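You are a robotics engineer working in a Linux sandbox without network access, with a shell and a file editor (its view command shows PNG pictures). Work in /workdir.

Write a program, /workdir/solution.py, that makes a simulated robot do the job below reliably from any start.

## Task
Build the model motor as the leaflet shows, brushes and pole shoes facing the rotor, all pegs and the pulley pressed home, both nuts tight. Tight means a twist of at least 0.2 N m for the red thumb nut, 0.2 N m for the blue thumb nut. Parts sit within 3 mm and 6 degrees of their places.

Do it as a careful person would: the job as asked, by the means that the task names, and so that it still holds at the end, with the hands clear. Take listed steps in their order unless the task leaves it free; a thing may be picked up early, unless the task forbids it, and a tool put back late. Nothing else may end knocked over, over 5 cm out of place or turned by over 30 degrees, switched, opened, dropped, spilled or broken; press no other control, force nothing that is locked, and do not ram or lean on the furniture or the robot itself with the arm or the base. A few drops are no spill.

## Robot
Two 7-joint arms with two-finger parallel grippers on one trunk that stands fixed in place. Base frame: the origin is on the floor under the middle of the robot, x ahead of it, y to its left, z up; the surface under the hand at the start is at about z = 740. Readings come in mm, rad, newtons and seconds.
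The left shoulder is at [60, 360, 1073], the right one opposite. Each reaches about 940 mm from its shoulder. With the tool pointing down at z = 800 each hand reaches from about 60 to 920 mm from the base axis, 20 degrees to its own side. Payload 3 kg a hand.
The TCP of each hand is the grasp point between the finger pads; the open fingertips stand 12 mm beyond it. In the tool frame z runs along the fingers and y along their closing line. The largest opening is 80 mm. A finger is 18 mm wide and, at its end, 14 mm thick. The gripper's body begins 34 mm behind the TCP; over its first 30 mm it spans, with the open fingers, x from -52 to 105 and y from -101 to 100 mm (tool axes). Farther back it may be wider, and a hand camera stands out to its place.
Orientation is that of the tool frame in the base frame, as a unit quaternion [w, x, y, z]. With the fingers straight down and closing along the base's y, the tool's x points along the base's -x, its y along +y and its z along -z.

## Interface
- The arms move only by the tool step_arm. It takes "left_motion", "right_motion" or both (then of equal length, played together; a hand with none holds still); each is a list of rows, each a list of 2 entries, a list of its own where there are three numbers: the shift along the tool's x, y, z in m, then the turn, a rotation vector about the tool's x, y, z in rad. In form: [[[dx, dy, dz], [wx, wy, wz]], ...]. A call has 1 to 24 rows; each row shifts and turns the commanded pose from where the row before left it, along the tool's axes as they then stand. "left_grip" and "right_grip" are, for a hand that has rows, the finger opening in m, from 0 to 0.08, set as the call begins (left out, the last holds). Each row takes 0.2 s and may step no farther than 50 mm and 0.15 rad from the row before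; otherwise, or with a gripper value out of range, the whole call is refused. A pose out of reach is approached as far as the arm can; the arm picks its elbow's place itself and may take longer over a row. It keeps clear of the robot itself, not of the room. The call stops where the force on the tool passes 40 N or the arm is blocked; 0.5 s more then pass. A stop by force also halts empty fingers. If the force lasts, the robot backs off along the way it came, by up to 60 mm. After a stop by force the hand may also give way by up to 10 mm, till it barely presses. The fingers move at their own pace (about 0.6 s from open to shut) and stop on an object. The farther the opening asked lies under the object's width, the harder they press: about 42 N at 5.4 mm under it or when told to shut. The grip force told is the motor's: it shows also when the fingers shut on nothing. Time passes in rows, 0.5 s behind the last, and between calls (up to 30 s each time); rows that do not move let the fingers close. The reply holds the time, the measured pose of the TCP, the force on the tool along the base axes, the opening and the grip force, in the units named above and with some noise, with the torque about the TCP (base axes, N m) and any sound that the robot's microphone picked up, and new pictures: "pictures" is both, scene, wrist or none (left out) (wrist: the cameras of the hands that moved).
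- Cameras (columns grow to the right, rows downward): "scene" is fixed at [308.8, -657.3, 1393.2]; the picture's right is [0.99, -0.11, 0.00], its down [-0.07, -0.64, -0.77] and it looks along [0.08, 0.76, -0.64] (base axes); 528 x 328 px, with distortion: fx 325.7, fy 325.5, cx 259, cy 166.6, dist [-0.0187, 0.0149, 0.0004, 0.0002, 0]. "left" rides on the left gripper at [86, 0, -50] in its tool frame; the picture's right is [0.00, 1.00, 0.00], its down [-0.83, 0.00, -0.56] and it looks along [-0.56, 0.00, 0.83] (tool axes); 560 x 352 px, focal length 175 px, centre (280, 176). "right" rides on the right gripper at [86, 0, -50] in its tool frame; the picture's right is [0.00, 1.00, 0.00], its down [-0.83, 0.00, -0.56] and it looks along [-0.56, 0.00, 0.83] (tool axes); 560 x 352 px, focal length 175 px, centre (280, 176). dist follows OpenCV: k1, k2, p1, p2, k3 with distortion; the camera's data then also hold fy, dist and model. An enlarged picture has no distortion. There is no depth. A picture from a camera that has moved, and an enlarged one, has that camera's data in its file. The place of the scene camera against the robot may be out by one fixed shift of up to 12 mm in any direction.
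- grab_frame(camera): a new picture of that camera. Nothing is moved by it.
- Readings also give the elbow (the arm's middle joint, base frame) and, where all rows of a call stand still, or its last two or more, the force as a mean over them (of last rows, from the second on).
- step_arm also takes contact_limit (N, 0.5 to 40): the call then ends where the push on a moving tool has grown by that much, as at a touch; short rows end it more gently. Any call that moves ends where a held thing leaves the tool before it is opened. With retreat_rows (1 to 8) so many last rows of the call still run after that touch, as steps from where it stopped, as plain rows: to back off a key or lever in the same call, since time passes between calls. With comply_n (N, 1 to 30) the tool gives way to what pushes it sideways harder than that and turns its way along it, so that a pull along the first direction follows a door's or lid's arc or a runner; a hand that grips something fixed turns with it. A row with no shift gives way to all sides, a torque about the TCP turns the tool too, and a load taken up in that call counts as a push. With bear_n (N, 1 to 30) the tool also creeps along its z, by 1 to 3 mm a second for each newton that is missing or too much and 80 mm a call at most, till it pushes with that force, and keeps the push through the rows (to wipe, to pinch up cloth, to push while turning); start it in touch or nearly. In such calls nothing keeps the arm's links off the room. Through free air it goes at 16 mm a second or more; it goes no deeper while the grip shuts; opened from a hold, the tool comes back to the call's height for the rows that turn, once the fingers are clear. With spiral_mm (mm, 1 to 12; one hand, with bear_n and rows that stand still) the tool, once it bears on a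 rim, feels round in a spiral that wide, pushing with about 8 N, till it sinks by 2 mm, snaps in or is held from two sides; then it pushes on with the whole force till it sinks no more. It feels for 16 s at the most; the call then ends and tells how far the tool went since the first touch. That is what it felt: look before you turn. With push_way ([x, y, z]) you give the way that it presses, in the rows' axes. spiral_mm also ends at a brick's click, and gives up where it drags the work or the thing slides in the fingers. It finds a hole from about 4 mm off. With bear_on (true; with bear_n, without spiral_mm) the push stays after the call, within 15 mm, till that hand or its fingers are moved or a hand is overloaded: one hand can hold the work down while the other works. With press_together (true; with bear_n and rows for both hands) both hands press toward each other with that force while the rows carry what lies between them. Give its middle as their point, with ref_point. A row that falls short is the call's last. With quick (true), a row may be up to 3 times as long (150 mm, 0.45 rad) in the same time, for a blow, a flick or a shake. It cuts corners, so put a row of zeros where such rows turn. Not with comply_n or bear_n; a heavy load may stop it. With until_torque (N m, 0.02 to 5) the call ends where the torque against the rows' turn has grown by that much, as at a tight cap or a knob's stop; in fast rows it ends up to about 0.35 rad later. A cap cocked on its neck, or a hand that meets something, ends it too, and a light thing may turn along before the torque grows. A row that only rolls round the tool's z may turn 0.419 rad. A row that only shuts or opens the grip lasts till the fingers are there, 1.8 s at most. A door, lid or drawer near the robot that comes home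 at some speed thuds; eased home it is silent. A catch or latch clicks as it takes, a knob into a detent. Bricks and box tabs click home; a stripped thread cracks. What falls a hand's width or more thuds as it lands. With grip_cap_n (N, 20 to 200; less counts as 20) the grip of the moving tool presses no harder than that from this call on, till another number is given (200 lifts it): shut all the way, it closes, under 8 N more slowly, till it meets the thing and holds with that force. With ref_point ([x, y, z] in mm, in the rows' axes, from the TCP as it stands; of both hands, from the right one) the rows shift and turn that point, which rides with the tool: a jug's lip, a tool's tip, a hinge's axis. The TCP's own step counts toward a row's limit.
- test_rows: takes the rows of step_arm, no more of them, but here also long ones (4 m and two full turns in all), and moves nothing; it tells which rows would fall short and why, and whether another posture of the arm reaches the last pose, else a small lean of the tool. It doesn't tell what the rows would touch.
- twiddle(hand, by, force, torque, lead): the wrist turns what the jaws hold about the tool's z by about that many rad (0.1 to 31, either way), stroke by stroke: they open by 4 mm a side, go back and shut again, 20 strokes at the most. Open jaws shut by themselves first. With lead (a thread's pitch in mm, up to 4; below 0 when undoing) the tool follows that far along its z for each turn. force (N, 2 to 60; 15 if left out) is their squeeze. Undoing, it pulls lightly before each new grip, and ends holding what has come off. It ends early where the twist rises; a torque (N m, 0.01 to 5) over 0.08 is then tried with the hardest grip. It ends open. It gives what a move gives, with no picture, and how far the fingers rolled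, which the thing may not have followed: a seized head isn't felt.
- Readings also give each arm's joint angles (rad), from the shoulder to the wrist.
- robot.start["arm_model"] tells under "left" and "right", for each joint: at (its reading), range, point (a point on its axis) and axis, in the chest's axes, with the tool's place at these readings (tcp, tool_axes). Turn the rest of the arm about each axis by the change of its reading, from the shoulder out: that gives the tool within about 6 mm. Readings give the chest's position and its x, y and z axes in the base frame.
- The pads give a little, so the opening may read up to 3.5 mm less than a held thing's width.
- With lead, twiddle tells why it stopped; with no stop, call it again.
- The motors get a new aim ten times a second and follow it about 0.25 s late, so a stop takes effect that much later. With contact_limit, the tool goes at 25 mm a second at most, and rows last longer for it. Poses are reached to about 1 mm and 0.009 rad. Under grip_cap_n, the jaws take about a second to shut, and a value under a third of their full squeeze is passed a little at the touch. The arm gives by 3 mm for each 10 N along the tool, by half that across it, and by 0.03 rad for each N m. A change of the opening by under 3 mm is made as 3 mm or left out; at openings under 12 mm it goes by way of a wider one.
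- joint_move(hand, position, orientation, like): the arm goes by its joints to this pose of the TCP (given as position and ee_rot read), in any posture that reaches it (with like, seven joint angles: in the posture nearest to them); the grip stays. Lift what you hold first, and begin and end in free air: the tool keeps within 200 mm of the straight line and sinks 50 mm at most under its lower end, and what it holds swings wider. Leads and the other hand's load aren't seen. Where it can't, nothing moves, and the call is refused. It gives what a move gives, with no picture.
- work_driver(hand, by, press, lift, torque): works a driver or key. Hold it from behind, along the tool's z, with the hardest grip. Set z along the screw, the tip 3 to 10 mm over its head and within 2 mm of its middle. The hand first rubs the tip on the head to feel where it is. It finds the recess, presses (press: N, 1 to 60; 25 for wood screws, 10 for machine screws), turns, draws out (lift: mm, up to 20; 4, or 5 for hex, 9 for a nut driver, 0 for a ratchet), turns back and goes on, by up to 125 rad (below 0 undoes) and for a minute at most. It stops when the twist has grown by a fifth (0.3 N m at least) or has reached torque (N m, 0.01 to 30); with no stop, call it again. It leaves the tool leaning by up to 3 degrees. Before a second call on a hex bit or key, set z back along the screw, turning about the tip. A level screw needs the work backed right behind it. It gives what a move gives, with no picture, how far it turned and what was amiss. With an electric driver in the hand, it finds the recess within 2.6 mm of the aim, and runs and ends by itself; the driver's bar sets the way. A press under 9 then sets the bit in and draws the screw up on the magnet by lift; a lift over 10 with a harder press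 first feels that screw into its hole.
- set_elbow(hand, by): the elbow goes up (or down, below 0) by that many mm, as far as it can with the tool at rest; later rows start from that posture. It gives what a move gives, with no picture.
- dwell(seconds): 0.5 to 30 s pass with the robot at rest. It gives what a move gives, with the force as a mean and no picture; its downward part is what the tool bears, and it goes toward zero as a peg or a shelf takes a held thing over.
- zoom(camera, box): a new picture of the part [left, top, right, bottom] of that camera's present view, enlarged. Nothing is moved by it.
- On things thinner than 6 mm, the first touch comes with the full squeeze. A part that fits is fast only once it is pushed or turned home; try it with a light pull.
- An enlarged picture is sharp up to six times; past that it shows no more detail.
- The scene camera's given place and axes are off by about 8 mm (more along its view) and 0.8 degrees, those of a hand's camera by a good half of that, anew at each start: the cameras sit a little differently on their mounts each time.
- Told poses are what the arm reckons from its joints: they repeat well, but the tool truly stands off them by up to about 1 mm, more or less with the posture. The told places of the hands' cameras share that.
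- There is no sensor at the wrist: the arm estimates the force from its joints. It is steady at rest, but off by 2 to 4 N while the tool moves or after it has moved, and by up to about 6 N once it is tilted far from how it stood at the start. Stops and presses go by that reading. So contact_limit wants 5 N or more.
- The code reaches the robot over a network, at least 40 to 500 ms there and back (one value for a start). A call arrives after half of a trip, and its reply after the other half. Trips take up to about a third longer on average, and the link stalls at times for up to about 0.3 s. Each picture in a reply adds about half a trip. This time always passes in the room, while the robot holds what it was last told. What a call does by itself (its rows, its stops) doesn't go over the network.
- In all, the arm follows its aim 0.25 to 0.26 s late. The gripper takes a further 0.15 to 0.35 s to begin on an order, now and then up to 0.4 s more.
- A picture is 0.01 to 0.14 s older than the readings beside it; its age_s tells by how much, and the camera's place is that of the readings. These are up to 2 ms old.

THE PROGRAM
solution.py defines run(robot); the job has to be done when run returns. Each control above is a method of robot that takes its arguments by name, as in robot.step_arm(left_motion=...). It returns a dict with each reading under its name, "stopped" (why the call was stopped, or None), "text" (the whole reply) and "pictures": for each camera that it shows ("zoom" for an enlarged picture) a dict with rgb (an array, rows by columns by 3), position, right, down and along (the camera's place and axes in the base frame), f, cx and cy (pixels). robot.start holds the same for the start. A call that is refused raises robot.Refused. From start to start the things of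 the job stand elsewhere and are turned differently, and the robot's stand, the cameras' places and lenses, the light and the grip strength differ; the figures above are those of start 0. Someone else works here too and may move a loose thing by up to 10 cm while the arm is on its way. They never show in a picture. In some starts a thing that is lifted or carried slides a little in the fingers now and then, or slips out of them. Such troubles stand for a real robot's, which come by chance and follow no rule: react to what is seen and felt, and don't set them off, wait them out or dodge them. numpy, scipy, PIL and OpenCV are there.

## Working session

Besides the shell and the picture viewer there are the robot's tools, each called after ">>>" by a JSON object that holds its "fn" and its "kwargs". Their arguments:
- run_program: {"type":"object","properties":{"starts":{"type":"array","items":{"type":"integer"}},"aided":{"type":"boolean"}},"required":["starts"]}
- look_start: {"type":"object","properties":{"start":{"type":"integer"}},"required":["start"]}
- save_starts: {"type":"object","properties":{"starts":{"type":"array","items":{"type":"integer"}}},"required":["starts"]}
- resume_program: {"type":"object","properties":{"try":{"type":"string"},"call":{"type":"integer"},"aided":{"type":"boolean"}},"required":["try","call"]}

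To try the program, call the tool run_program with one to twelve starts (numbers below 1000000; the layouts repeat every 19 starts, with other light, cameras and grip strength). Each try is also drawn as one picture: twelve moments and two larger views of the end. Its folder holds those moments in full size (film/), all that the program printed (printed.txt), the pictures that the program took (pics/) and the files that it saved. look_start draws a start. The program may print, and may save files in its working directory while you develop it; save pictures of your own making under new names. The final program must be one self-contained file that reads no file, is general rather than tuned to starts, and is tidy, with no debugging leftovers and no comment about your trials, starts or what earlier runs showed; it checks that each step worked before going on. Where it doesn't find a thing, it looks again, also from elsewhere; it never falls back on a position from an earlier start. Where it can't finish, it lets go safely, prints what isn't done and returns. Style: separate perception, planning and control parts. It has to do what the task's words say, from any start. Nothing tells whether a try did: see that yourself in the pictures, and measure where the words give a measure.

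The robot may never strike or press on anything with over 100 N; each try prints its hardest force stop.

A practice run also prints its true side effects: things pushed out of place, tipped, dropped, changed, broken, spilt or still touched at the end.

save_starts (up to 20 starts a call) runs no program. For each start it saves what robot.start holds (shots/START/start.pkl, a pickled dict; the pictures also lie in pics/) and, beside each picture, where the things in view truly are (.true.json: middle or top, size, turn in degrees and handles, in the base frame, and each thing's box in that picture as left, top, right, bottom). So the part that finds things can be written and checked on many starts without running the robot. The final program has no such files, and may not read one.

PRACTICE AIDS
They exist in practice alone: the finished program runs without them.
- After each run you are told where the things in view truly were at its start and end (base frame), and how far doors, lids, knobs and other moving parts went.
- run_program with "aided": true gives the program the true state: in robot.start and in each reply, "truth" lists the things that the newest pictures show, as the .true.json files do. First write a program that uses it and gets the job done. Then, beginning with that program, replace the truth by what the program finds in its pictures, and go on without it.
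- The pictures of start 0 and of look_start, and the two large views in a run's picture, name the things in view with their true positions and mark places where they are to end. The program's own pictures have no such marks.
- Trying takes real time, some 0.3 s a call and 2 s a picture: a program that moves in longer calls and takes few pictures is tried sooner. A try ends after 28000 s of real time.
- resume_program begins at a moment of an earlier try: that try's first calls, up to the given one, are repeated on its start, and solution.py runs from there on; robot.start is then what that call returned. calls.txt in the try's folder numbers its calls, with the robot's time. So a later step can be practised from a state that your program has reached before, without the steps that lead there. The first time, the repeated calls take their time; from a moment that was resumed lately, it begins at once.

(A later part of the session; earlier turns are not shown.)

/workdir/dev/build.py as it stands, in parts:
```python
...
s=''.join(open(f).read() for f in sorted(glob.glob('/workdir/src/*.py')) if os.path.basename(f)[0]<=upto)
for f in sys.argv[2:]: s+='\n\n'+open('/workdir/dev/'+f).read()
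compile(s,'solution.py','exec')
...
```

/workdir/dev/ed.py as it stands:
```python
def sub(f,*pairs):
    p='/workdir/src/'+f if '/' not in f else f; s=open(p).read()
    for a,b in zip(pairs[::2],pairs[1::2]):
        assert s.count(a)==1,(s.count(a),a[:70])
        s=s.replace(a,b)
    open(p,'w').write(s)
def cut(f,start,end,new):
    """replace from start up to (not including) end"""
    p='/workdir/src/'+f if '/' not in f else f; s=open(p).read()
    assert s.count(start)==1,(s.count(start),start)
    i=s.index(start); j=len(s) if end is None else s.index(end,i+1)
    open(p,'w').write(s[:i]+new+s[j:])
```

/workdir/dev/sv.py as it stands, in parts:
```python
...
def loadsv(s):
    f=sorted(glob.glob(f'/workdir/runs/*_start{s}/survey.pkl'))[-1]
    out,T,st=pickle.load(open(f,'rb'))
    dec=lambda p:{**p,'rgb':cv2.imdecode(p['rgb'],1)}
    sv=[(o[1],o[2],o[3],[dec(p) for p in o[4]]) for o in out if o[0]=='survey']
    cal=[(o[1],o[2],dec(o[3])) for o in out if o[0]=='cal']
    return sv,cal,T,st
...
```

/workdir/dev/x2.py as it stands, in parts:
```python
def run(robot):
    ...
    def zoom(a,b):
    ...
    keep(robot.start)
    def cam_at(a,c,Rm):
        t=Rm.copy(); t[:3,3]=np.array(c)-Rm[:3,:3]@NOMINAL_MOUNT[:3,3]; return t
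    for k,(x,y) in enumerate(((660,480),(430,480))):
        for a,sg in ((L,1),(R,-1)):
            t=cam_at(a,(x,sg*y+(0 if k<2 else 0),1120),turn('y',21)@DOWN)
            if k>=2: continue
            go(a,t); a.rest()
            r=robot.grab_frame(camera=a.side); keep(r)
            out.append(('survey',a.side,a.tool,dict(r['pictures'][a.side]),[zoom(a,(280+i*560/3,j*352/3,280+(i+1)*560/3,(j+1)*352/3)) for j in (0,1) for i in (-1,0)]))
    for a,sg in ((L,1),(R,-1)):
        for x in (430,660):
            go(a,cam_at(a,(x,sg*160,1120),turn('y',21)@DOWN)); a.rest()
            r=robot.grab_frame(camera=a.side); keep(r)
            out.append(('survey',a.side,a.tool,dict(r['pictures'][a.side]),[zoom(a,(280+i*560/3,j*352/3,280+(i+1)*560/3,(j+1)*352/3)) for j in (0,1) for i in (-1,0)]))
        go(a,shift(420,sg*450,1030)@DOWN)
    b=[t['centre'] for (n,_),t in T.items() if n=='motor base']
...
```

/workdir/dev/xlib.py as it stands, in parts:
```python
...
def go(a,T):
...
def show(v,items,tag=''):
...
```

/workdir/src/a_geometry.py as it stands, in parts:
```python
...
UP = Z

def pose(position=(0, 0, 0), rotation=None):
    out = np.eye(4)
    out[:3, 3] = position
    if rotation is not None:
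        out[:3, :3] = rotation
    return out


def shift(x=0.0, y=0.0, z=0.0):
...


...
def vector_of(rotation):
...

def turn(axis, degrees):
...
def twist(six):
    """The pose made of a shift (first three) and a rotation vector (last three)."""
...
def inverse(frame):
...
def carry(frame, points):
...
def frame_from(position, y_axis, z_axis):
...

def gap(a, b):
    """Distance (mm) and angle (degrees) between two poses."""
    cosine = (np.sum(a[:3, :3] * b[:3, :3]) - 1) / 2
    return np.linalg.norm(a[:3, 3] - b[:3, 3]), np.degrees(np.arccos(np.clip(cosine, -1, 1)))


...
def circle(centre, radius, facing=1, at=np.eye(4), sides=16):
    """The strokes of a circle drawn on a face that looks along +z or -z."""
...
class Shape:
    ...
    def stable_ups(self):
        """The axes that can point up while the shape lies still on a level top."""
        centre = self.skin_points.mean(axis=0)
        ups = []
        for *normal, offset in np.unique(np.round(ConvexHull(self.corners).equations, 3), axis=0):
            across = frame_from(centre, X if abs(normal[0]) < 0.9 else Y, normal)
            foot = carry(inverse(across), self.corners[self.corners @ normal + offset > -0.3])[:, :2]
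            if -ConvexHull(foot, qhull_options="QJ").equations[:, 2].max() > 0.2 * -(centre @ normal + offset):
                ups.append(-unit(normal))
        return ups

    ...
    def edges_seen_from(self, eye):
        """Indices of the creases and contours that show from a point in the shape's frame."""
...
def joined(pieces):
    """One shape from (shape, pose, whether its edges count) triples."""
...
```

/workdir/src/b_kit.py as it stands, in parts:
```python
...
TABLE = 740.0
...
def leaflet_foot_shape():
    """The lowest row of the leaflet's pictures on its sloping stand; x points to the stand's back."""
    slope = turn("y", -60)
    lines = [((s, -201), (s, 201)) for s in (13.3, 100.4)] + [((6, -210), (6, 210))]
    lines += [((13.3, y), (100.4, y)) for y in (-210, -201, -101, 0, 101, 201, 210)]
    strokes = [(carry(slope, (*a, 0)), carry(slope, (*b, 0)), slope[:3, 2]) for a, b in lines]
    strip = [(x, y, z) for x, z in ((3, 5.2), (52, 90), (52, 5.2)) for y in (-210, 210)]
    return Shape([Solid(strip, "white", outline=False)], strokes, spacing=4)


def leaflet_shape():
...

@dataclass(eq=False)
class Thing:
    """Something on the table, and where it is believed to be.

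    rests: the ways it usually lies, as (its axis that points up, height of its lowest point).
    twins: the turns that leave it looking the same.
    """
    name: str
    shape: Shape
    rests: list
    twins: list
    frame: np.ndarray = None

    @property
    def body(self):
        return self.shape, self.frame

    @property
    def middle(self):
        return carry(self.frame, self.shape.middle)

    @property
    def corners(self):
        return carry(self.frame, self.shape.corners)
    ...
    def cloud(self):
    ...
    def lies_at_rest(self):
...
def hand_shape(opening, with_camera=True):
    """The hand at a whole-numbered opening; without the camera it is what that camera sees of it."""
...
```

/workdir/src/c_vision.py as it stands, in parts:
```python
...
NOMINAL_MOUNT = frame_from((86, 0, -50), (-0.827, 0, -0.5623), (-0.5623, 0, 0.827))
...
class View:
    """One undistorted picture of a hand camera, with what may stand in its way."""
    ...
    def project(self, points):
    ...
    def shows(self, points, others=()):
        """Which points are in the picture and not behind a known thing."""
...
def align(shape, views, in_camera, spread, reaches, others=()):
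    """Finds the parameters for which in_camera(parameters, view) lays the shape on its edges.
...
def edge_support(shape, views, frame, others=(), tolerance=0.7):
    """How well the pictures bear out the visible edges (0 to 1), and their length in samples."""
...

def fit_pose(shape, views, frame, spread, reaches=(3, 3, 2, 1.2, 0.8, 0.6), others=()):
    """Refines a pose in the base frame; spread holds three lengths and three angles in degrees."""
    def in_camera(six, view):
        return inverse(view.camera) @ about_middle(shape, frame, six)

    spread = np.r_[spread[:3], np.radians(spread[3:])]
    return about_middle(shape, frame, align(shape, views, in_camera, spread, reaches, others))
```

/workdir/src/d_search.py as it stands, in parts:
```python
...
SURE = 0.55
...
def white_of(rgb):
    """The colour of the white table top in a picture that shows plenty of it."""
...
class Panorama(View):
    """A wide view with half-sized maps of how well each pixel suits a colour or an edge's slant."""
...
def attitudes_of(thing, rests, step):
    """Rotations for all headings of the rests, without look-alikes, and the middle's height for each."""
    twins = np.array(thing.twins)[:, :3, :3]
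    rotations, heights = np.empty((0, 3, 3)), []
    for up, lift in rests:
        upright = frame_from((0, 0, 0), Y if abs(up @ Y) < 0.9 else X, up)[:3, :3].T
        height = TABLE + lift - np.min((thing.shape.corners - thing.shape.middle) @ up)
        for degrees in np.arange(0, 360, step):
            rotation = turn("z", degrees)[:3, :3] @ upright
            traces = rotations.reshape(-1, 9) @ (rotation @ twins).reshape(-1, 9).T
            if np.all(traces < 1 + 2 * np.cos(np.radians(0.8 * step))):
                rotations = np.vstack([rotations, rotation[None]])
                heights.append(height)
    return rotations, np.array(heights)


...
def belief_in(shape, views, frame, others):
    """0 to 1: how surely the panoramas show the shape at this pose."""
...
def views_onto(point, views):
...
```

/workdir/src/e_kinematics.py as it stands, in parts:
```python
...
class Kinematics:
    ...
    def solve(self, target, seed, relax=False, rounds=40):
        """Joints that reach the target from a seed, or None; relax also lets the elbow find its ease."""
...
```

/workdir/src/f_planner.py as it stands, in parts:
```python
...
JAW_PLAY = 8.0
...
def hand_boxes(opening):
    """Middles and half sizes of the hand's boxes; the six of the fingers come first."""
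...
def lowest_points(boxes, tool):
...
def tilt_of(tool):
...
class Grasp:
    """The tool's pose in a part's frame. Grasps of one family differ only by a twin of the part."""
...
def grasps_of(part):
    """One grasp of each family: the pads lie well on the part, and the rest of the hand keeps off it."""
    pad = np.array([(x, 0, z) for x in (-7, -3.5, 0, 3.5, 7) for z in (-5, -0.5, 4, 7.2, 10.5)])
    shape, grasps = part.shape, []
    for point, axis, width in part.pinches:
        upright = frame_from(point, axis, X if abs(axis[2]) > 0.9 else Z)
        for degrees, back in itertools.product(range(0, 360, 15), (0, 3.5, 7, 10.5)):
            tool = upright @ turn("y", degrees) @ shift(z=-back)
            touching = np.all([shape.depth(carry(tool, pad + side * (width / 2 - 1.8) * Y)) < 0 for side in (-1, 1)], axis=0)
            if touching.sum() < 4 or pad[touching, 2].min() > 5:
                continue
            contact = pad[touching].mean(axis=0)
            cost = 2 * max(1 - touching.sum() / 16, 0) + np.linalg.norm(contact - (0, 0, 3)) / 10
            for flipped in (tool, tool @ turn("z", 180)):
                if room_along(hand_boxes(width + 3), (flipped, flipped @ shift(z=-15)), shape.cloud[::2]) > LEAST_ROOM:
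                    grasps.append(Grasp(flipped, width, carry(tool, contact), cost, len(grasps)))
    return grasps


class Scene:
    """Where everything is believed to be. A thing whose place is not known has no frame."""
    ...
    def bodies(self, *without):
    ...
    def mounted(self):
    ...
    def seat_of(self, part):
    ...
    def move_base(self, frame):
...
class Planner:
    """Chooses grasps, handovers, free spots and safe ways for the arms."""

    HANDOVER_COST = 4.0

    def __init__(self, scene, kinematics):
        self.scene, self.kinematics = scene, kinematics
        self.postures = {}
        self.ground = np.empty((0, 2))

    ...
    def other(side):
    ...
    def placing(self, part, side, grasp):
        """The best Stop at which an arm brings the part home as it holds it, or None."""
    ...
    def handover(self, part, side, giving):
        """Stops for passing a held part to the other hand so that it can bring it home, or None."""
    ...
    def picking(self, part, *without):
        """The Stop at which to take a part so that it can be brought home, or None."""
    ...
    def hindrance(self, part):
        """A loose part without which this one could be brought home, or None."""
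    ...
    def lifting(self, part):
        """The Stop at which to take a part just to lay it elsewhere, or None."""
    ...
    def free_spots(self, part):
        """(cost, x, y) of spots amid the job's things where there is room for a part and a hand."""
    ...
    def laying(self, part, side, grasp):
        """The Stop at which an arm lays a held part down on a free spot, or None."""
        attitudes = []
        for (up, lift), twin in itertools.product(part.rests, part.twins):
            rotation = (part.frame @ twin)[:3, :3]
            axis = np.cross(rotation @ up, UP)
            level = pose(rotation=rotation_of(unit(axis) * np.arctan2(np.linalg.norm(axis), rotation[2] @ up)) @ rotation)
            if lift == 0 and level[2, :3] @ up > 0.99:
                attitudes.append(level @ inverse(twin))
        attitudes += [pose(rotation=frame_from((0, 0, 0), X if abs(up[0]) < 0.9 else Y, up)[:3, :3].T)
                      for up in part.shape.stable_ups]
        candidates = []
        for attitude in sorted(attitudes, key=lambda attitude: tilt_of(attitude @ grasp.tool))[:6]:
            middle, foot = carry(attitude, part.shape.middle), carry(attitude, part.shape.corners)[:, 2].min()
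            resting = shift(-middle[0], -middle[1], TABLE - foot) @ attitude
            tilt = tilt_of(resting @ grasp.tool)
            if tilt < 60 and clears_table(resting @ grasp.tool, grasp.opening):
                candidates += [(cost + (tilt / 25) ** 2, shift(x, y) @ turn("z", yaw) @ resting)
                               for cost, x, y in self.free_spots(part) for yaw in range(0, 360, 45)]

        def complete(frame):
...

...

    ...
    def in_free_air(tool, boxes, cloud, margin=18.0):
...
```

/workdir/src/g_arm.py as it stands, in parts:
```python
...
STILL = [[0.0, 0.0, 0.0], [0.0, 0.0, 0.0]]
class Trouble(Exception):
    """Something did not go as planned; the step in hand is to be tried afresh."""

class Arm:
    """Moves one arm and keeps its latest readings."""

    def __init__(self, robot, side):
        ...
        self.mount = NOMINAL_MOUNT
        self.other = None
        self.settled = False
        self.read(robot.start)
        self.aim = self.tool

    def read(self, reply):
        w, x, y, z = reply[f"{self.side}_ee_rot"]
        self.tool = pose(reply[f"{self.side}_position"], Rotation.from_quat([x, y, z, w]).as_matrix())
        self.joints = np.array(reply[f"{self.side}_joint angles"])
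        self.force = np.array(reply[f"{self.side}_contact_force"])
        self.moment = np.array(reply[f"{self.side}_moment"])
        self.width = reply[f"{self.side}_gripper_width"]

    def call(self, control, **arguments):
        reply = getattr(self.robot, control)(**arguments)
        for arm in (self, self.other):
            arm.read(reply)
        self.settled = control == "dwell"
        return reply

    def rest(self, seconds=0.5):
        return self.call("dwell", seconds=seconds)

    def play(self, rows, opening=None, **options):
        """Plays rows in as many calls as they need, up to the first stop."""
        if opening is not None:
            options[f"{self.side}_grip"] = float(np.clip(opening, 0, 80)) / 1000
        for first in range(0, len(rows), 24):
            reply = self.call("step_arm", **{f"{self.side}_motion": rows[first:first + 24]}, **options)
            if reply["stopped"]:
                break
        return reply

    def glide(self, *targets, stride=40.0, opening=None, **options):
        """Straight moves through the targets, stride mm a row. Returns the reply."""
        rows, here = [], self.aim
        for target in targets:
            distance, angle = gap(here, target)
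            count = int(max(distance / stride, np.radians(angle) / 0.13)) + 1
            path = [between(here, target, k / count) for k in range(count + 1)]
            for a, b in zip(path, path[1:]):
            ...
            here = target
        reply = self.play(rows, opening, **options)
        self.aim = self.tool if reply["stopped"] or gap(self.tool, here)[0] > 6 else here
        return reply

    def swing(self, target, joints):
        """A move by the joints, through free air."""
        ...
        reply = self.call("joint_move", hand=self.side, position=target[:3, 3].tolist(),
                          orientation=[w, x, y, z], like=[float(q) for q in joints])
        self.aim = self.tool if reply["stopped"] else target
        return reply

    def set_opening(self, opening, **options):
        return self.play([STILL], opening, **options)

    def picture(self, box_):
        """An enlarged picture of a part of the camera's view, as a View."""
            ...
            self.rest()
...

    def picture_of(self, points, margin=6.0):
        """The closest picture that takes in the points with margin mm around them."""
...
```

```bash
cd /workdir/dev; python3 - <<'E'
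from ed import *
sub('a_geometry.py','def gap(a, b):','''def upright(axis):
    """A turn that makes the axis point up."""
    return inverse(frame_from((0, 0, 0), Y if abs(axis[1]) < 0.9 else X, axis))


def gap(a, b):''',
'''            across = frame_from(centre, X if abs(normal[0]) < 0.9 else Y, normal)
            foot = carry(inverse(across), self.corners[self.corners @ normal + offset > -0.3])[:, :2]
''','''            foot = carry(upright(normal), self.corners[self.corners @ normal + offset > -0.3] - centre)[:, :2]
''')
sub('d_search.py','''        upright = frame_from((0, 0, 0), Y if abs(up @ Y) < 0.9 else X, up)[:3, :3].T
''','','rotation = turn("z", degrees)[:3, :3] @ upright\n','rotation = (turn("z", degrees) @ upright(up))[:3, :3]\n')
sub('f_planner.py','''        upright = frame_from(point, axis, X if abs(axis[2]) > 0.9 else Z)
''','''        square = frame_from(point, axis, X if abs(axis[2]) > 0.9 else Z)
''','tool = upright @ turn("y", degrees)','tool = square @ turn("y", degrees)')
cut('f_planner.py','''        attitudes = []
        for (up, lift), twin''','''            middle, foot =''','''        attitudes = [upright(up) @ twin for up in part.shape.stable_ups or [Z] for twin in part.twins]
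        spots, candidates = self.free_spots(part), []
        for attitude in sorted(attitudes, key=lambda attitude: tilt_of(attitude @ grasp.tool))[:2]:
''')
sub('f_planner.py','for cost, x, y in self.free_spots(part) for yaw','for cost, x, y in spots for yaw')
sub('c_vision.py','''def fit_pose(shape, views, frame, spread, reaches=(3, 3, 2, 1.2, 0.8, 0.6), others=()):
''','''def fit_pose(shape, views, frame, spread, reaches=(3, 3, 2, 1.2, 0.8, 0.6), others=()):
''')
open('/workdir/src/c_vision.py','a').write('''

def fit_in_jaws(shape, view, in_tool, pivot, play, start=(0, 0, 0)):
    """Refines the pose of a held shape in the tool's frame; gives (support, pose).

    The pads leave it free only to slide between them and to swivel about the pivot, by about
    play (mm, degrees). start is such a change to begin from: (along x, along z, degrees).
    """
    begin = pose(pivot) @ shift(start[0], 0, start[1]) @ turn("y", start[2])

    def changed(six):
        return begin @ twist(six) @ pose(-pivot) @ in_tool

    to_camera = inverse(view.camera) @ view.tool
    spread = [play[0], 0.3, play[0], *np.radians([0.3, play[1], 0.3])]
    reaches = (3, 2, 1.2, 0.8, 0.6) if play[0] > 1 else (1.5, 1, 0.8, 0.6)
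    found = changed(align(shape, [view], lambda six, _: to_camera @ changed(six), spread, reaches))
    return edge_support(shape, [view], view.tool @ found)[0], found
''')
sub('g_arm.py','''class Arm:
    """Moves one arm and keeps its latest readings."""
''','''@dataclass
class Load:
    """A part in the jaws, the grasp as last measured, and the width at which they closed on it."""
    part: Part
    grasp: Grasp
    width: float


class Arm:
    """Moves one arm and keeps its latest readings."""
''',
'''        self.other = None
        self.settled = False
''','''        self.other = None
        self.load = None
        self.settled = False
''',
'''        self.width = reply[f"{self.side}_gripper_width"]

    def call(self, control, **arguments):
        reply = getattr(self.robot, control)(**arguments)
        for arm in (self, self.other):
            arm.read(reply)
        self.settled = control == "dwell"
        return reply

    def rest(self, seconds=0.5):
        return self.call("dwell", seconds=seconds)
''','''        self.width = reply[f"{self.side}_gripper_width"]
        if self.load:
            self.load.part.frame = self.tool @ inverse(self.load.grasp.tool)

    def call(self, control, **arguments):
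        try:
            reply = getattr(self.robot, control)(**arguments)
        except self.robot.Refused as refusal:
            raise Trouble(f"the {self.side} arm refused a move: {refusal}") from None
        for arm in (self, self.other):
            arm.read(reply)
        self.settled = control == "dwell"
        if reply["stopped"]:
            self.aim = self.tool
        return reply

    def check_grip(self):
        if self.load and self.width < min(self.load.width - 5, 6):
            part, self.load = self.load.part, None
            part.last_seen, part.frame = part.middle, None
            raise Trouble(f"the {part.name} has slipped out of the {self.side} hand")

    def settle(self):
        """Comes to rest in free air; further moves are reckoned from where the tool then is."""
        if not self.settled:
            self.call("dwell", seconds=0.5)
            self.aim = self.tool
            self.check_grip()
''',
'''        reply = self.play(rows, opening, **options)
        self.aim = self.tool if reply["stopped"] or gap(self.tool, here)[0] > 6 else here
        return reply
''','''        self.aim = here
        reply = self.play(rows, opening, **options)
        if "contact_limit" not in options and gap(self.tool, here)[0] > 15:
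            self.aim = self.tool
        self.check_grip()
        return reply

    def bear(self, way, force, rows=3, **options):
        """Presses along a direction of the base frame for some still rows."""
        reply = self.play([STILL] * rows, bear_n=force, push_way=(way @ self.tool[:3, :3]).tolist(), **options)
        self.aim = self.tool
        self.check_grip()
        return reply
''',
'''        self.aim = self.tool if reply["stopped"] else target
        return reply
''','''        self.aim = self.tool if reply["stopped"] else target
        self.check_grip()
        return reply
''')
cut('g_arm.py','    def picture(self, box_):','    def picture_of','''    def enlarge(self, box_):
        self.settle()
        return self.robot.zoom(camera=self.side, box=[float(v) for v in box_])["pictures"]["zoom"]

    def viewpoint(self, picture):
        """The tool's pose, the camera's mount and what hides things, for a picture just taken."""
        axes = Rotation.from_matrix(np.column_stack([picture["right"], picture["down"], picture["along"]]))
        tool = pose(self.tool[:3, 3], axes.as_matrix() @ NOMINAL_MOUNT[:3, :3].T)
        hiders = [(hand_shape(round(self.width), False), tool), (hand_shape(round(self.other.width)), self.other.tool)]
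        return tool, self.mount, hiders

    def picture(self, box_):
        """An enlarged picture of a part of the camera's view, as a View."""
        picture = self.enlarge(box_)
        return View(picture, *self.viewpoint(picture))

    def panorama(self):
        """Four enlarged pictures, brought to one exposure and joined."""
        self.settle()
        wide = self.robot.grab_frame(camera=self.side)["pictures"][self.side]["rgb"]
        pictures, tiles = [], []
        for corner in ((0.5, 0), (1.5, 0), (0.5, 1), (1.5, 1)):
            box_ = np.array([corner, np.add(corner, 1)]) * self.picture_size / 3
            (left, top), (right, bottom) = np.rint(box_).astype(int)
            pictures.append(self.enlarge(box_.ravel()))
            gain = wide[top:bottom, left:right].mean() / pictures[-1]["rgb"].mean()
            tiles.append(np.clip(pictures[-1]["rgb"] * gain, 0, 255).astype(np.uint8))
        whole = {**pictures[0], "rgb": np.vstack([np.hstack(tiles[:2]), np.hstack(tiles[2:])])}
        return Panorama(whole, white_of(wide), *self.viewpoint(whole))

''')
sub('b_kit.py','''    twins: the turns that leave it looking the same.
    """''','''    twins: the turns that leave it looking the same. last_seen: where it was before it went missing.
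    """''','''    frame: np.ndarray = None

    @property
    def body''','''    frame: np.ndarray = None
    last_seen = None

    @property
    def body''')
E
cat > ../src/h_mover.py <<'E'


# ======================================================================================
# Control: moving both arms about the table
# ======================================================================================

DOWN = turn("y", 180)
SIGN = {"left": 1, "right": -1}


class Mover:
    """Takes either arm from place to place, over the things on the table and past the other arm."""

    def __init__(self, robot, scene):
        self.scene = scene
        left, right = Arm(robot, "left"), Arm(robot, "right")
        left.other, right.other = right, left
        self.arms = {"left": left, "right": right}
        self.planner = Planner(scene, {side: arm.kinematics for side, arm in self.arms.items()})

    def surroundings(self, arm):
        """Points on all that the arm's hand and its load must keep off."""
        things = self.scene.things(arm.load and arm.load.part)
        other_hand = carry(arm.other.tool, hand_shape(round(arm.other.width)).cloud)
        return np.vstack([other_hand] + [thing.cloud[::3] for thing in things])

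    def travel(self, arm, target, joints=None, opening=None):
        """Brings the tool to a pose: up, across and down. joints is a posture near the one wanted."""
        goal = arm.kinematics.solve(target, joints) if joints is not None else None
        if goal is None:
            goal = arm.kinematics.posture(target)
        load = (arm.load.part, arm.load.grasp) if arm.load else ()
        boxes = self.planner.boxes(arm.width, *load)
        way = None if goal is None else self.planner.way(arm.side, arm.joints, target, goal, boxes, self.surroundings(arm))
        if way is None:
            raise Trouble(f"the {arm.side} arm has no free way")
        rise, above, joints = way
        if rise:
            self.expect_free(arm, arm.glide(shift(z=rise) @ arm.aim, stride=25))
        self.expect_free(arm, arm.swing(above, joints))
        if opening is not None or gap(above, target)[0] > 1:
            self.expect_free(arm, arm.glide(target, stride=20, opening=opening))

    @staticmethod
    def expect_free(arm, reply):
        if reply["stopped"]:
            arm.settle()
            raise Trouble(f"the {arm.side} arm was stopped on its way")

    def park(self, arm):
        """Takes an arm to its own side, out of the other's way."""
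        if SIGN[arm.side] * arm.tool[1, 3] > 470 and not arm.load and arm.tool[2, 3] > TABLE + 220:
            return
        if arm.load:
            self.travel(arm, pose((450, SIGN[arm.side] * 380, TABLE + 150), arm.tool[:3, :3]), arm.joints)
        else:
            self.travel(arm, shift(400, SIGN[arm.side] * 520, TABLE + 270) @ DOWN)

    def take_turn(self, side):
        """The arm of that side, with the other one parked."""
        self.park(self.arms[side].other)
        return self.arms[side]
E
cat > ../src/i_lookout.py <<'E'


# ======================================================================================
# Perception with the arms: surveys of the table and close looks
# ======================================================================================

SURVEY_HEIGHT = TABLE + 380
SURVEY_SPOTS = [(660, 480), (430, 480), (430, 160), (660, 160)]
REACHABLE = ((200, 860), (-700, 700))
DOUBTFUL = 0.3


def area_around(point, reach):
    return (point[0] - reach, point[0] + reach), (point[1] - reach, point[1] + reach)


class Lookout:
    """Keeps the scene true to what the hand cameras show."""

    def __init__(self, scene, mover):
        self.scene, self.mover, self.planner = scene, mover, mover.planner
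        self.rounds = 0
        self.mistaken = collections.defaultdict(list)

    def panorama_from(self, arm, eye):
        attitude = turn("y", 21) @ DOWN
        self.mover.travel(arm, pose(eye - carry(attitude, NOMINAL_MOUNT[:3, 3])) @ attitude)
        return arm.panorama()

    def panoramas(self):
        """Views of the whole table, as (arm, view); every round takes them from other places."""
        offset = np.array([(0, 0, 0), (-35, -70, -30), (25, 60, 0), (-60, 30, -50)][self.rounds % 4])
        self.rounds += 1
        taken = []
        for side in ("left", "right"):
            arm = self.mover.take_turn(side)
            for x, y in SURVEY_SPOTS:
                taken.append((arm, self.panorama_from(arm, offset + (x, SIGN[side] * y, SURVEY_HEIGHT))))
        return taken

    def first_survey(self):
        """Finds the base and the leaflet, measures the cameras on the base, and finds everything else."""
        scene = self.scene
        for _ in range(3):
            taken = self.panoramas()
            views = [view for _, view in taken]
            belief, frame = find(scene.base, views, REACHABLE, [])
            if belief > 0.15:
                scene.base.frame = frame
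                self.find_leaflet(views)
                if all([self.calibrate(arm, [view for by, view in taken if by is arm]) for arm in self.mover.arms.values()]):
                    self.search(views, self.job_area())
                    return
                scene.base.frame = None
        raise Trouble("the base was not found")

    def job_area(self):
        x, y, _ = self.scene.base.middle if self.scene.base.frame is not None else self.scene.base.last_seen
        return (x - 290, x + 280), (y - 520, y + 520)

    def find_leaflet(self, views):
        foot = Thing("leaflet", leaflet_foot_shape(), [(Z, 5.2)], [np.eye(4)])
        x, y, _ = self.scene.base.middle
        belief, frame = find(foot, views, ((x + 100, x + 420), (y - 250, y + 250)), [self.scene.base.body])
        self.scene.fixtures = [Thing("leaflet", leaflet_shape(), [], [], frame)] if belief > 0.1 else []

    def calibrate(self, arm, panoramas):
        """Measures how the camera sits on the hand from several views of the base. True if they agree."""
        base = self.scene.base
        self.mover.take_turn(arm.side)
        views = []
        for yaw, tilt, distance in ((0, 0, 330), (0, 34, 220), (-90, 0, 180), (0, 0, 150), (45, 0, 180)):
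            for share in (1, 0.7, 0.4, 0):
                attitude = turn("z", SIGN[arm.side] * yaw * (1 + share) / 2) @ turn("y", share * tilt) @ DOWN
                camera = attitude @ NOMINAL_MOUNT
                tool = pose(base.frame[:3, 3] - distance * camera[:3, 2] - camera[:3, 3]) @ attitude
                posture = self.planner.posture(arm.side, tool)
                if posture and self.planner.in_free_air(tool, self.planner.boxes(80), self.mover.surroundings(arm)):
                    self.mover.travel(arm, tool, posture[1])
                    half = arm.picture_size / 2 / min(6, distance / 75)
                    views.append(arm.picture([*(arm.picture_size / 2 - half), *(arm.picture_size / 2 + half)]))
                    break
        start, mount = base.frame, arm.mount

        def base_at(values):
            return start @ twist(np.r_[values[6:9], 0, 0, values[9]])

        def in_camera(values, view):
            return inverse(view.tool @ mount @ twist(values[:6])) @ base_at(values)

        values = align(base.shape, views + views_onto(base.middle, panoramas), in_camera,
                       [5, 5, 8, 0.01, 0.01, 0.01, 8, 8, 1, 0.02], [12, 12, 8, 8, 5, 5, 3, 3, 2, 1, 0.8, 0.6, 0.6])
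        for view in views + panoramas:
            view.camera = view.tool @ mount @ twist(values[:6])
        if min(edge_support(base.shape, [view], base_at(values))[0] for view in views) < 0.2:
            return False
        arm.mount, base.frame = mount @ twist(values[:6]), base_at(values)
        return True

    def search(self, views, area, only=None):
        """Looks for the things whose places are not known, the large ones first."""
        scene = self.scene
        if scene.base.frame is None:
            self.search_motor(views, area)
        parts = sorted((part for part in scene.parts if not part.mounted), key=lambda part: -part.shape.radius)
        missing = [thing for thing in scene.holders + parts if thing.frame is None and (only is None or thing in only)]
        unsure = []
        for thing in missing:
            belief, frame = find(thing, views, area, scene.bodies() + self.mistaken[thing])
            if belief > SURE:
                self.accept(thing, frame)
            else:
                unsure.append(thing)
        for thing in unsure:
            belief, frame = find(thing, views, area, scene.bodies() + self.mistaken[thing])
            if belief > DOUBTFUL:
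                self.accept(thing, frame)

    def search_motor(self, views, area):
        scene = self.scene
        belief, frame = find(scene.motor(), views, area, [thing.body for thing in scene.things(*scene.mounted())])
        if belief > DOUBTFUL:
            scene.base.frame = frame
            for part in scene.mounted():
                part.frame = scene.seat_of(part)

    def accept(self, thing, frame):
        """Notes a find; the rotor and the pulley come on rests of their own."""
        thing.frame = frame
        rests = {"rotor": rotor_rest_shape, "pulley": pulley_rest_shape}
        if thing.name in rests and thing.corners[:, 2].min() > TABLE + 2.5 and abs(frame[2, 0]) < 0.2:
            name = f"{thing.name} rest"
            others = [fixture for fixture in self.scene.fixtures if fixture.name != name]
            level = frame_from(frame[:3, 3], np.cross(UP, frame[:3, 0]), UP)
            self.scene.fixtures = others + [Thing(name, rests[thing.name](), [], [], level)]

    def review(self, views):
        """Refits what the views show well, and forgets the places of things that have gone from there."""
        scene = self.scene
        held = [arm.load.part for arm in self.mover.arms.values() if arm.load]
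        for thing in [scene.motor(), *scene.holders, *scene.loose(*held)]:
            is_motor = thing.name == "motor"
            seeing = views_onto(thing.middle, views) if thing.frame is not None else []
            others = scene.bodies(*([scene.base, *scene.mounted()] if is_motor else [thing]))
            if not seeing or edge_support(thing.shape, seeing, thing.frame, others)[1] < 1.5 * min(thing.shape.radius, 50):
                continue
            spread = (2, 2, 0.2, 0.2, 0.2, 2) if thing.lies_at_rest() else (2, 2, 2, 3, 3, 3)
            frame = fit_pose(thing.shape, seeing, thing.frame, spread, (3, 2, 1.2), others)
            if belief_in(thing.shape, seeing, frame, others) < 0.45:
                for gone in [scene.base, *scene.mounted()] if is_motor else [thing]:
                    gone.last_seen, gone.frame = gone.middle, None
            elif is_motor:
                scene.move_base(frame)
            else:
                thing.frame = frame

    def look_around(self, point):
        """Takes a fresh look at the surroundings of a point."""
        sides = sorted(self.mover.arms, key=lambda side: (bool(self.mover.arms[side].load), -SIGN[side] * point[1]))
        arm = self.mover.take_turn(sides[0])
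        x, y = np.clip(point[0], 400, 660), SIGN[arm.side] * max(SIGN[arm.side] * point[1], -130)
        views = [self.panorama_from(arm, np.array([x + dx, y + dy, SURVEY_HEIGHT - 40]))
                 for dx, dy in ((-25, 90), (25, -90))]
        self.review(views)
        self.search(views, area_around(point, 200))

    def look_everywhere(self):
        views = [view for _, view in self.panoramas()]
        self.review(views)
        self.search(views, self.job_area())

    def locate(self, thing):
        """Makes sure that a thing's place is known."""
        if thing.frame is None and thing.last_seen is not None:
            self.look_around(thing.last_seen)
        if thing.frame is None:
            self.look_everywhere()
        if thing.frame is None:
            thing.last_seen = None
            raise Trouble(f"the {thing.name} was not found")

    def close_look(self, arm, part, views, spread=None):
        """Adds a close picture of a part to the views and refits it. True if the part is where it was thought."""
        views.append(arm.picture_of(part.corners))
        if spread is None:
            spread = (2, 2, 0.4, 0.5, 0.5, 3) if part.lies_at_rest() else (2, 2, 2, 4, 4, 4)
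        others = self.scene.bodies(part)
        frame = fit_pose(part.shape, views, part.frame, spread, others=others)
        if edge_support(part.shape, views[-1:], frame, others)[0] < DOUBTFUL:
            return False
        part.frame = frame
        return True

    def check_load(self, arm):
        """Measures how a part sits in the jaws. True if it has slid there."""
        load = arm.load
        shape, in_tool = load.part.shape, inverse(load.grasp.tool)
        view = arm.picture_of(load.part.corners, 5)
        pivot = carry(in_tool, load.grasp.contact)
        support, found = fit_in_jaws(shape, view, in_tool, pivot, (0.3, 0.7))
        starts = [(0, 0, 0)]
        if support < 0.55:
            starts = itertools.product((-8, -4, 0, 4, 8), (-4, 0, 4, 8), (-24, -12, 0, 12, 24))
        freely, slid = max((fit_in_jaws(shape, view, in_tool, pivot, (3, 6), start) for start in starts),
                           key=lambda pair: pair[0])
        distance, angle = gap(pose(-pivot) @ slid @ inverse(found) @ pose(pivot), np.eye(4))
        has_slid = freely > support + 0.04 and (distance > 1.2 or angle > 1.5)
        if max(support, freely) < 0.2:
            raise Trouble(f"the {load.part.name} does not lie in the {arm.side} hand as it should")
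        tool = inverse(slid if has_slid else found)
        load.grasp = Grasp(tool, load.grasp.width, carry(tool, pivot), load.grasp.cost)
        load.part.frame = arm.tool @ inverse(tool)
        return has_slid

    def check_motor(self, arm, part):
        """Measures the motor's pose around the seat of a part. True if it is where it was thought."""
        scene, motor = self.scene, self.scene.motor()
        seat = carry(scene.seat_of(part), part.shape.corners)
        view = arm.picture_of(seat[seat[:, 2] < seat[:, 2].min() + 35], 28)
        others = scene.bodies(scene.base, *scene.mounted())
        frame = fit_pose(motor.shape, [view], motor.frame, (1.5, 1.5, 0.4, 0.1, 0.1, 0.5), (2.5, 2, 1.2, 0.8, 0.6), others)
        if edge_support(motor.shape, [view], frame, others)[0] < DOUBTFUL:
            return False
        scene.move_base(frame)
        return True

    def measure_seating(self, arm, part):
        """How far a part that was let go stands proud of its seat, or None if it is not there."""
        scene, motor = self.scene, self.scene.motor()
        view = arm.picture_of(part.corners, 14)
        loose = scene.bodies(part, scene.base, *scene.mounted())
        scene.move_base(fit_pose(motor.shape, [view], motor.frame, (1, 1, 0.4, 0.1, 0.1, 0.3), (1.5, 1, 0.8, 0.6),
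                                 loose + [part.body]))
        seat, others = scene.seat_of(part), scene.bodies(part)

        def standing(out):
            return seat @ pose(-out * part.way)

        def fitted(out):
            def in_camera(values, _):
                return inverse(view.camera) @ standing(out + values[0]) @ pose(values[1:])

            values = align(part.shape, [view], in_camera, (2, 0.15, 0.15, 0.15), (2, 1.2, 0.8, 0.6), others)
            frame = standing(out + values[0]) @ pose(values[1:])
            return edge_support(part.shape, [view], frame, others)[0], out + values[0]

        support, proud = max(fitted(out) for out in np.arange(0, part.travel + 2, 2.5))
        if support < DOUBTFUL:
            return None
        part.frame = standing(proud)
        return proud
E
cat > ../src/j_fitter.py <<'E'


# ======================================================================================
# Control: picking parts up, passing them on and bringing them home
# ======================================================================================

TOUCH = 7.0
HOVER = 6.0


class Fitter:
    """The skills that handle one part."""

    def __init__(self, scene, mover, lookout):
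        self.scene, self.mover, self.planner, self.lookout = scene, mover, mover.planner, lookout

    def close_on(self, arm, part, grasp):
        """Shuts the jaws and checks by their width that they have the part."""
        arm.set_opening(0)
        if not -4.5 < arm.width - grasp.width < 1.5:
            arm.set_opening(max(grasp.opening, arm.width + JAW_PLAY))
            arm.glide(arm.aim @ shift(z=-45), stride=15)
            return False
        tool = inverse(part.frame) @ arm.tool
        tool = tool @ shift(y=(inverse(tool) @ grasp.tool)[1, 3])
        arm.load = Load(part, Grasp(tool, grasp.width, grasp.contact, grasp.cost), arm.width)
        return True

    def let_go(self, arm, back=45.0):
        opening, arm.load = arm.load.grasp.opening, None
        arm.set_opening(opening)
        arm.glide(arm.aim @ shift(z=-15), arm.aim @ shift(z=-back), stride=12)

    @staticmethod
    def lose_sight_of(thing, why):
        thing.last_seen, thing.frame = thing.middle, None
        return Trouble(f"the {thing.name} {why}")

    def pick(self, part, stop):
        arm, grasp, views = self.mover.take_turn(stop.side), stop.grasp, []
        self.mover.travel(arm, stop.tool @ shift(z=-85), stop.joints, grasp.opening)
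        if not self.lookout.close_look(arm, part, views):
            raise self.lose_sight_of(part, "is not where it was seen")
        self.mover.expect_free(arm, arm.glide(part.frame @ grasp.tool @ shift(z=-40), stride=20))
        if not self.lookout.close_look(arm, part, views):
            raise self.lose_sight_of(part, "has moved")
        tool = part.frame @ grasp.tool
        tool = shift(z=max(TABLE + 1.2 - lowest_points(hand_boxes(grasp.opening), tool).min(), 0)) @ tool
        arm.glide(tool @ shift(z=-16), tool, stride=5, contact_limit=TOUCH)
        if gap(arm.tool, tool)[0] > 3:
            arm.glide(arm.aim @ shift(z=-45), stride=15)
            raise self.lose_sight_of(part, "could not be reached")
        if not self.close_on(arm, part, grasp):
            raise self.lose_sight_of(part, "was not gripped as planned")
        arm.glide(shift(z=12) @ arm.aim, shift(z=45) @ arm.aim, stride=8)
        self.lookout.check_load(arm)
        return arm

    def hand_over(self, giver, giving, taking):
        part, taker, grasp, views = giver.load.part, giver.other, taking.grasp, []
        self.mover.travel(giver, giving.tool, giving.joints)
        if self.lookout.check_load(giver):
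            return giver
        self.mover.travel(taker, part.frame @ grasp.tool @ shift(z=-70), taking.joints, grasp.opening)
        offset = np.eye(4)
        for back in (35, 0):
            held = part.frame
            part.frame = offset @ held
            if not self.lookout.close_look(taker, part, views, (1.5, 1.5, 1.5, 0.7, 0.7, 0.7)):
                taker.glide(taker.aim @ shift(z=-40), stride=20)
                raise Trouble(f"the {taker.side} hand does not see the {part.name}")
            seen, offset = part.frame, part.frame @ inverse(held)
            taker.glide(seen @ grasp.tool @ shift(z=-back), stride=5, contact_limit=TOUCH)
        part.frame = seen
        if gap(taker.tool, seen @ grasp.tool)[0] > 3:
            taker.glide(taker.aim @ shift(z=-60), stride=15)
            raise Trouble(f"the {taker.side} hand could not reach the {part.name}")
        if not self.close_on(taker, part, grasp):
            raise Trouble(f"the {taker.side} hand did not grip the {part.name}")
        self.let_go(giver, 60)
        self.lookout.check_load(taker)
        return taker

    def lay_down(self, arm):
        """Lays the held part on a free spot of the table."""
        part = arm.load.part
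        stop = self.planner.laying(part, arm.side, arm.load.grasp)
        if stop is None:
            raise Trouble(f"there is no place for the {part.name}")
        self.mover.take_turn(arm.side)
        self.mover.travel(arm, shift(z=35) @ stop.tool, stop.joints)
        arm.settle()
        arm.glide(shift(z=-3) @ stop.tool, stride=3, contact_limit=TOUCH)
        self.let_go(arm)
        if not self.lookout.close_look(arm, part, []):
            raise self.lose_sight_of(part, "has moved")

    def bring_home(self, arm, stop):
        """Brings the held part onto its seat and lets go. False if its grasp has changed on the way."""
        part, scene = arm.load.part, self.scene
        twin = inverse(scene.seat_of(part)) @ stop.frame

        def tool_at(out):
            return scene.seat_of(part) @ pose(-out * part.way) @ twin @ arm.load.grasp.tool

        def still_out():
            return (scene.seat_of(part)[:3, 3] - (part.frame @ inverse(twin))[:3, 3]) @ way

        self.mover.take_turn(arm.side)
        hover = part.travel + HOVER
        self.mover.travel(arm, shift(z=40) @ tool_at(hover), stop.joints)
        for goal in (hover, part.travel - 6):
            if self.lookout.check_load(arm):
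                return False
            if not self.lookout.check_motor(arm, part):
                arm.glide(shift(z=40) @ arm.aim, stride=15)
                self.lookout.look_around(scene.base.middle)
                return False
            arm.glide(*([shift(z=38) @ tool_at(hover)] if goal == hover else [tool_at(hover - 2)]), tool_at(goal),
                      stride=4 if goal == hover else 2, contact_limit=TOUCH)
        way = scene.seat_of(part)[:3, :3] @ part.way
        if part.fit == "screwed":
            self.screw_on(arm, way)
        else:
            if still_out() > part.travel - 3.5:
                arm.bear(way, 12, spiral_mm=4)
            if still_out() > part.travel - 3.5:
                arm.glide(shift(z=30) @ pose(-HOVER * way) @ arm.aim, stride=6)
                raise Trouble(f"the {part.name} does not go in")
            self.push_in(arm, way, still_out, part.fit == "pressed")
        self.let_go(arm, 40)
        return True

    def push_in(self, arm, way, still_out, firmly):
        if not firmly:
            arm.glide(pose((still_out() + 3) * way) @ arm.tool, stride=2.5, contact_limit=TOUCH)
            return
        arm.glide(pose((still_out() + 14) * way) @ arm.tool, stride=1.5, contact_limit=30)

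    def screw_on(self, arm, way):
        arm.bear(way, 5)
        for _ in range(4):
            reply = arm.call("twiddle", hand=arm.side, by=31, force=15, torque=0.35, lead=1.0)
            arm.aim = arm.tool
            if "tight" in reply["text"]:
                break
E
cat > ../src/k_job.py <<'E'


# ======================================================================================
# The job
# ======================================================================================

ATTEMPTS = 8


class Job:
    """Mounts the parts in the order of the leaflet."""

    def __init__(self, robot):
        self.scene = Scene()
        self.mover = Mover(robot, self.scene)
        self.planner = self.mover.planner
        self.lookout = Lookout(self.scene, self.mover)
        self.fitter = Fitter(self.scene, self.mover, self.lookout)

    def holder_of(self, part=None):
        return next((arm for arm in self.mover.arms.values() if arm.load and part in (None, arm.load.part)), None)

    def put_aside(self, part):
        stop = self.planner.lifting(part)
        if stop is None:
            raise Trouble(f"no hand can take the {part.name}")
        self.fitter.lay_down(self.fitter.pick(part, stop))

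    def fetch(self, part):
        """Clears the way for a part and picks it up."""
        for _ in range(5):
            self.lookout.locate(self.scene.base)
            self.lookout.locate(part)
            blocker = self.planner.blocker(part)
            stop = None if blocker else self.planner.picking(part)
            if stop:
                return self.fitter.pick(part, stop)
            self.put_aside(blocker or self.planner.hindrance(part) or part)
        raise Trouble(f"the way for the {part.name} is not clear")

    def deliver(self, arm):
        """Brings a held part home, by way of the other hand if need be."""
        part = arm.load.part
        for _ in range(6):
            self.lookout.locate(self.scene.base)
            stop = self.planner.placing(part, arm.side, arm.load.grasp)
            stops = None if stop else self.planner.handover(part, arm.side, arm.load.grasp)
            if stop:
                if self.fitter.bring_home(arm, stop):
                    return arm
            elif stops:
                arm = self.fitter.hand_over(arm, *sorted(stops, key=lambda stop: stop.side != arm.side))
            else:
                break
        self.fitter.lay_down(arm)
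        raise Trouble(f"the {part.name} has to be taken afresh")

    def mount(self, part):
        for _ in range(ATTEMPTS):
            try:
                arm = self.deliver(self.holder_of(part) or self.fetch(part))
                proud = self.lookout.measure_seating(arm, part)
                if proud is None:
                    raise self.fitter.lose_sight_of(part, "is not on its seat")
                part.mounted = True
                return True
            except Trouble as trouble:
                print(trouble)
        return False

    def run(self):
        self.lookout.first_survey()
        for part in self.scene.parts:
            if not part.mounted and not self.mount(part):
                break
        for arm in self.mover.arms.values():
            self.mover.park(arm)


def run(robot):
    Job(robot).run()
E
cat > xdev.py <<'E'
# ---- development wrapper: logging, overlays, checkpoints ----
import pickle, os, time, glob, traceback, builtins
from PIL import Image
np.set_printoptions(precision=2,suppress=True,linewidth=220)
LOG=open('log.txt','w',buffering=1)
def log(*a): print(*a,file=LOG)
CFG=eval(open('/workdir/dev/cfg.txt').read())
NC=[0]; JOB=[None]; TRUTH={}
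def rel(a,b):
    d=inverse(a)@b; return f'{np.round(d[:3,3],1)}{np.round(np.degrees(vector_of(d[:3,:3])),1)}'
def wrel(a,b,shape):
    return f'{np.round(carry(b,shape.middle)-carry(a,shape.middle),1)}{np.round(np.degrees(vector_of(b[:3,:3]@a[:3,:3].T)),1)}'
def print(*a,**k):
    if 'file' in k: return builtins.print(*a,**k)
    log('!!',*a); builtins.print(NC[0],str(a[0])[:110])
class Proxy:
    def __init__(s,r,start): s.r=r; s.start=start; s.Refused=r.Refused
    def __getattr__(s,n):
        f=getattr(s.r,n)
        def g(**k):
            try: r=f(**k)
            except s.Refused as e: NC[0]+=1; log(NC[0],n,'REFUSED',str(e)[:200]); raise
            NC[0]+=1
            for t in r.get('truth',[]) or []: TRUTH[t['name']]=t
            if n not in('zoom','grab_frame','dwell'):
                h=k.get('hand') or ('left' if 'left_motion' in k else 'right')
                o={a:(np.round(b,3).tolist() if a!='hand' else b) for a,b in k.items() if a not in('left_motion','right_motion','hand','like','orientation','position')}
                ex=[l for l in r['text'].split('\n') if l and not l.startswith(('left_','right_','chest','clock','stopped','stops so far'))]
                log(f" {NC[0]} {r['clock']} {n[:4]} {h[0]}",' '.join(f'{a[:12]}={b}' for a,b in o.items()),np.array(r[h+'_position']),'F',np.array(r[h+'_contact_force']),'w',r[h+'_gripper_width'],(r['stopped'] or '')[:130],*[e[:400] for e in ex])
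            return r
        return g
def save_view(v,items,tag):
    im=v.rgb.copy()
    for shape,frame in items:
        idx=shape.edges_seen_from(carry(inverse(frame),v.camera[:3,3]))
        P=carry(frame,shape.edge_points[idx]); P=P[v.shows(P,[i for i in items if i[0] is not shape])]
        for u,w in v.project(P): cv2.circle(im,(int(round(u*16)),int(round(w*16))),10,(255,0,255),-1,cv2.LINE_AA,4)
    Image.fromarray(im).save(f'v{NC[0]:04d}_{tag}.jpg',quality=90)
    if CFG.get('keep'): pickle.dump(({'rgb':v.rgb,'f':v.focal,'cx':v.centre[0]+.5,'cy':v.centre[1]+.5},v.tool,v.camera,[f for _,f in items]),open(f'v{NC[0]:04d}_{tag}.pkl','wb'))
LAST=[None]
def wrap_(cls,name,fn):
    old=getattr(cls,name)
    setattr(cls,name,lambda self,*a,**k: fn(old,self,*a,**k))
def _pic(old,self,*a):
    LAST[0]=old(self,*a); return LAST[0]
wrap_(Arm,'picture',_pic)
def _cl(old,self,arm,part,views,*a):
    f=part.frame; r=old(self,arm,part,views,*a); s=edge_support(part.shape,views[-1:],part.frame,self.scene.bodies(part))
    log(f'  look {NC[0]} {r} sup {s[0]:.2f}/{s[1]:.0f}',wrel(f,part.frame,part.shape)); save_view(views[-1],[part.body],'look'); return r
wrap_(Lookout,'close_look',_cl)
def _ld(old,self,arm):
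    g=arm.load.grasp.tool; p=arm.load.part
    try: r=old(self,arm)
    except Trouble:
        if p.frame is not None: save_view(LAST[0],[p.body],'load')
        raise
    F=LAST[0].tool@inverse(arm.load.grasp.tool); s=edge_support(p.shape,LAST,F); d=inverse(arm.load.grasp.tool)@g
    log(f'  load {NC[0]} slid={r} sup {s[0]:.2f}/{s[1]:.0f}',rel(np.eye(4),d)); save_view(LAST[0],[(p.shape,F)],'load'); return r
wrap_(Lookout,'check_load',_ld)
def _mo(old,self,arm,part):
    f=self.scene.base.frame; r=old(self,arm,part); m=self.scene.motor(); s=edge_support(m.shape,LAST,m.frame,[part.body])
    log(f'  motor {NC[0]} {r} sup {s[0]:.2f}/{s[1]:.0f}',rel(f@part.seat,m.frame@part.seat),m.frame[:3,3]); save_view(LAST[0],[m.body,part.body],'motor'); return r
wrap_(Lookout,'check_motor',_mo)
def _se(old,self,arm,part):
    f=self.scene.base.frame; p0=part.frame; r=old(self,arm,part); m=self.scene.motor(); s=edge_support(part.shape,LAST,part.frame,[m.body])
    log(f'  seat {NC[0]} proud={r if r is None else round(r,2)} sup {s[0]:.2f} base',rel(f,m.frame),'felt',np.round(carry(inverse(f@part.seat),carry(p0,part.shape.middle))-part.shape.middle,1)); save_view(LAST[0],[m.body,part.body],'seat'); return r
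wrap_(Lookout,'measure_seating',_se)
def desc(st): return st and f"{st.side[0]} w{st.grasp.width} tcp{np.round(st.grasp.tool[:3,3],0)} tilt{tilt_of(st.tool):.0f} str{st.cost:.1f} at{np.round(st.tool[:3,3])}"
for _n in('picking','placing','lifting','laying','handover'):
    def _pl(old,self,*a,_n=_n):
        t=time.time(); r=old(self,*a); log(f'  {_n} {a[0].name} {time.time()-t:.0f}s',[desc(x) for x in r] if isinstance(r,list) else desc(r)); return r
    wrap_(Planner,_n,_pl)
_find=find
def find(thing,*a):
    r=_find(thing,*a); log(f'  find {thing.name} {r[0]:.2f}',r[1] is not None and (np.round(carry(r[1],thing.shape.middle)),r[1][2,:3])); return r
def state(job):
    sc=job.scene
    return dict(n=NC[0],frames=[t.frame for t in [sc.base,*sc.holders,*sc.parts]],mounted=[p.mounted for p in sc.parts],fix=[(f.name,f.frame) for f in sc.fixtures],
      arms={s:(a.mount,a.aim) for s,a in job.mover.arms.items()},start=START[0])
def restore(sc,st):
    for t,f in zip([sc.base,*sc.holders,*sc.parts],st['frames']): t.frame=f
    for p,m in zip(sc.parts,st['mounted']): p.mounted=m
    sc.fixtures=[Thing(n,globals()[n.replace(' ','_')+'_shape'](),[],[],f) for n,f in st['fix']]
class Halt(Exception): pass
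def _mount(old,self,part):
    k=self.scene.parts.index(part); pickle.dump(state(self),open(f'ck{k}.pkl','wb')); log(f'== {k} {part.name} call {NC[0]}')
    if k>=CFG.get('stop',99): raise Halt
    return old(self,part)
wrap_(Job,'mount',_mount)
START=[None]
def run(robot):
    global ATTEMPTS
    ATTEMPTS=CFG.get('attempts',ATTEMPTS)
    st=CFG.get('resume') and pickle.load(open('/workdir/runs/'+CFG['resume']+'.pkl','rb'))
    START[0]=st['start'] if st else {**robot.start,'pictures':{k:{'rgb':np.broadcast_to(np.uint8(0),v['rgb'].shape),'f':v['f']} for k,v in robot.start['pictures'].items()}}
    job=JOB[0]=Job(Proxy(robot,START[0]))
    if st:
        NC[0]=st['n']; restore(job.scene,st); r=robot.dwell(seconds=.5); NC[0]+=1
        for s,a in job.mover.arms.items(): a.read(r); a.mount,a.aim=st['arms'][s]
        job.lookout.first_survey=lambda:None
    if 'hook' in CFG: exec(open('/workdir/dev/'+CFG['hook']).read(),globals())
    try: job.run()
    except Halt: pass
    except Exception: log(traceback.format_exc()); builtins.print(traceback.format_exc()[-500:])
    pickle.dump(state(job),open('ck_end.pkl','wb')); log('== end',NC[0],time.process_time())
E
echo "dict(stop=4,attempts=2,keep=1)" > cfg.txt; cd ..; python3 dev/build.py z xdev.py
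```

```text
2294 lines
```

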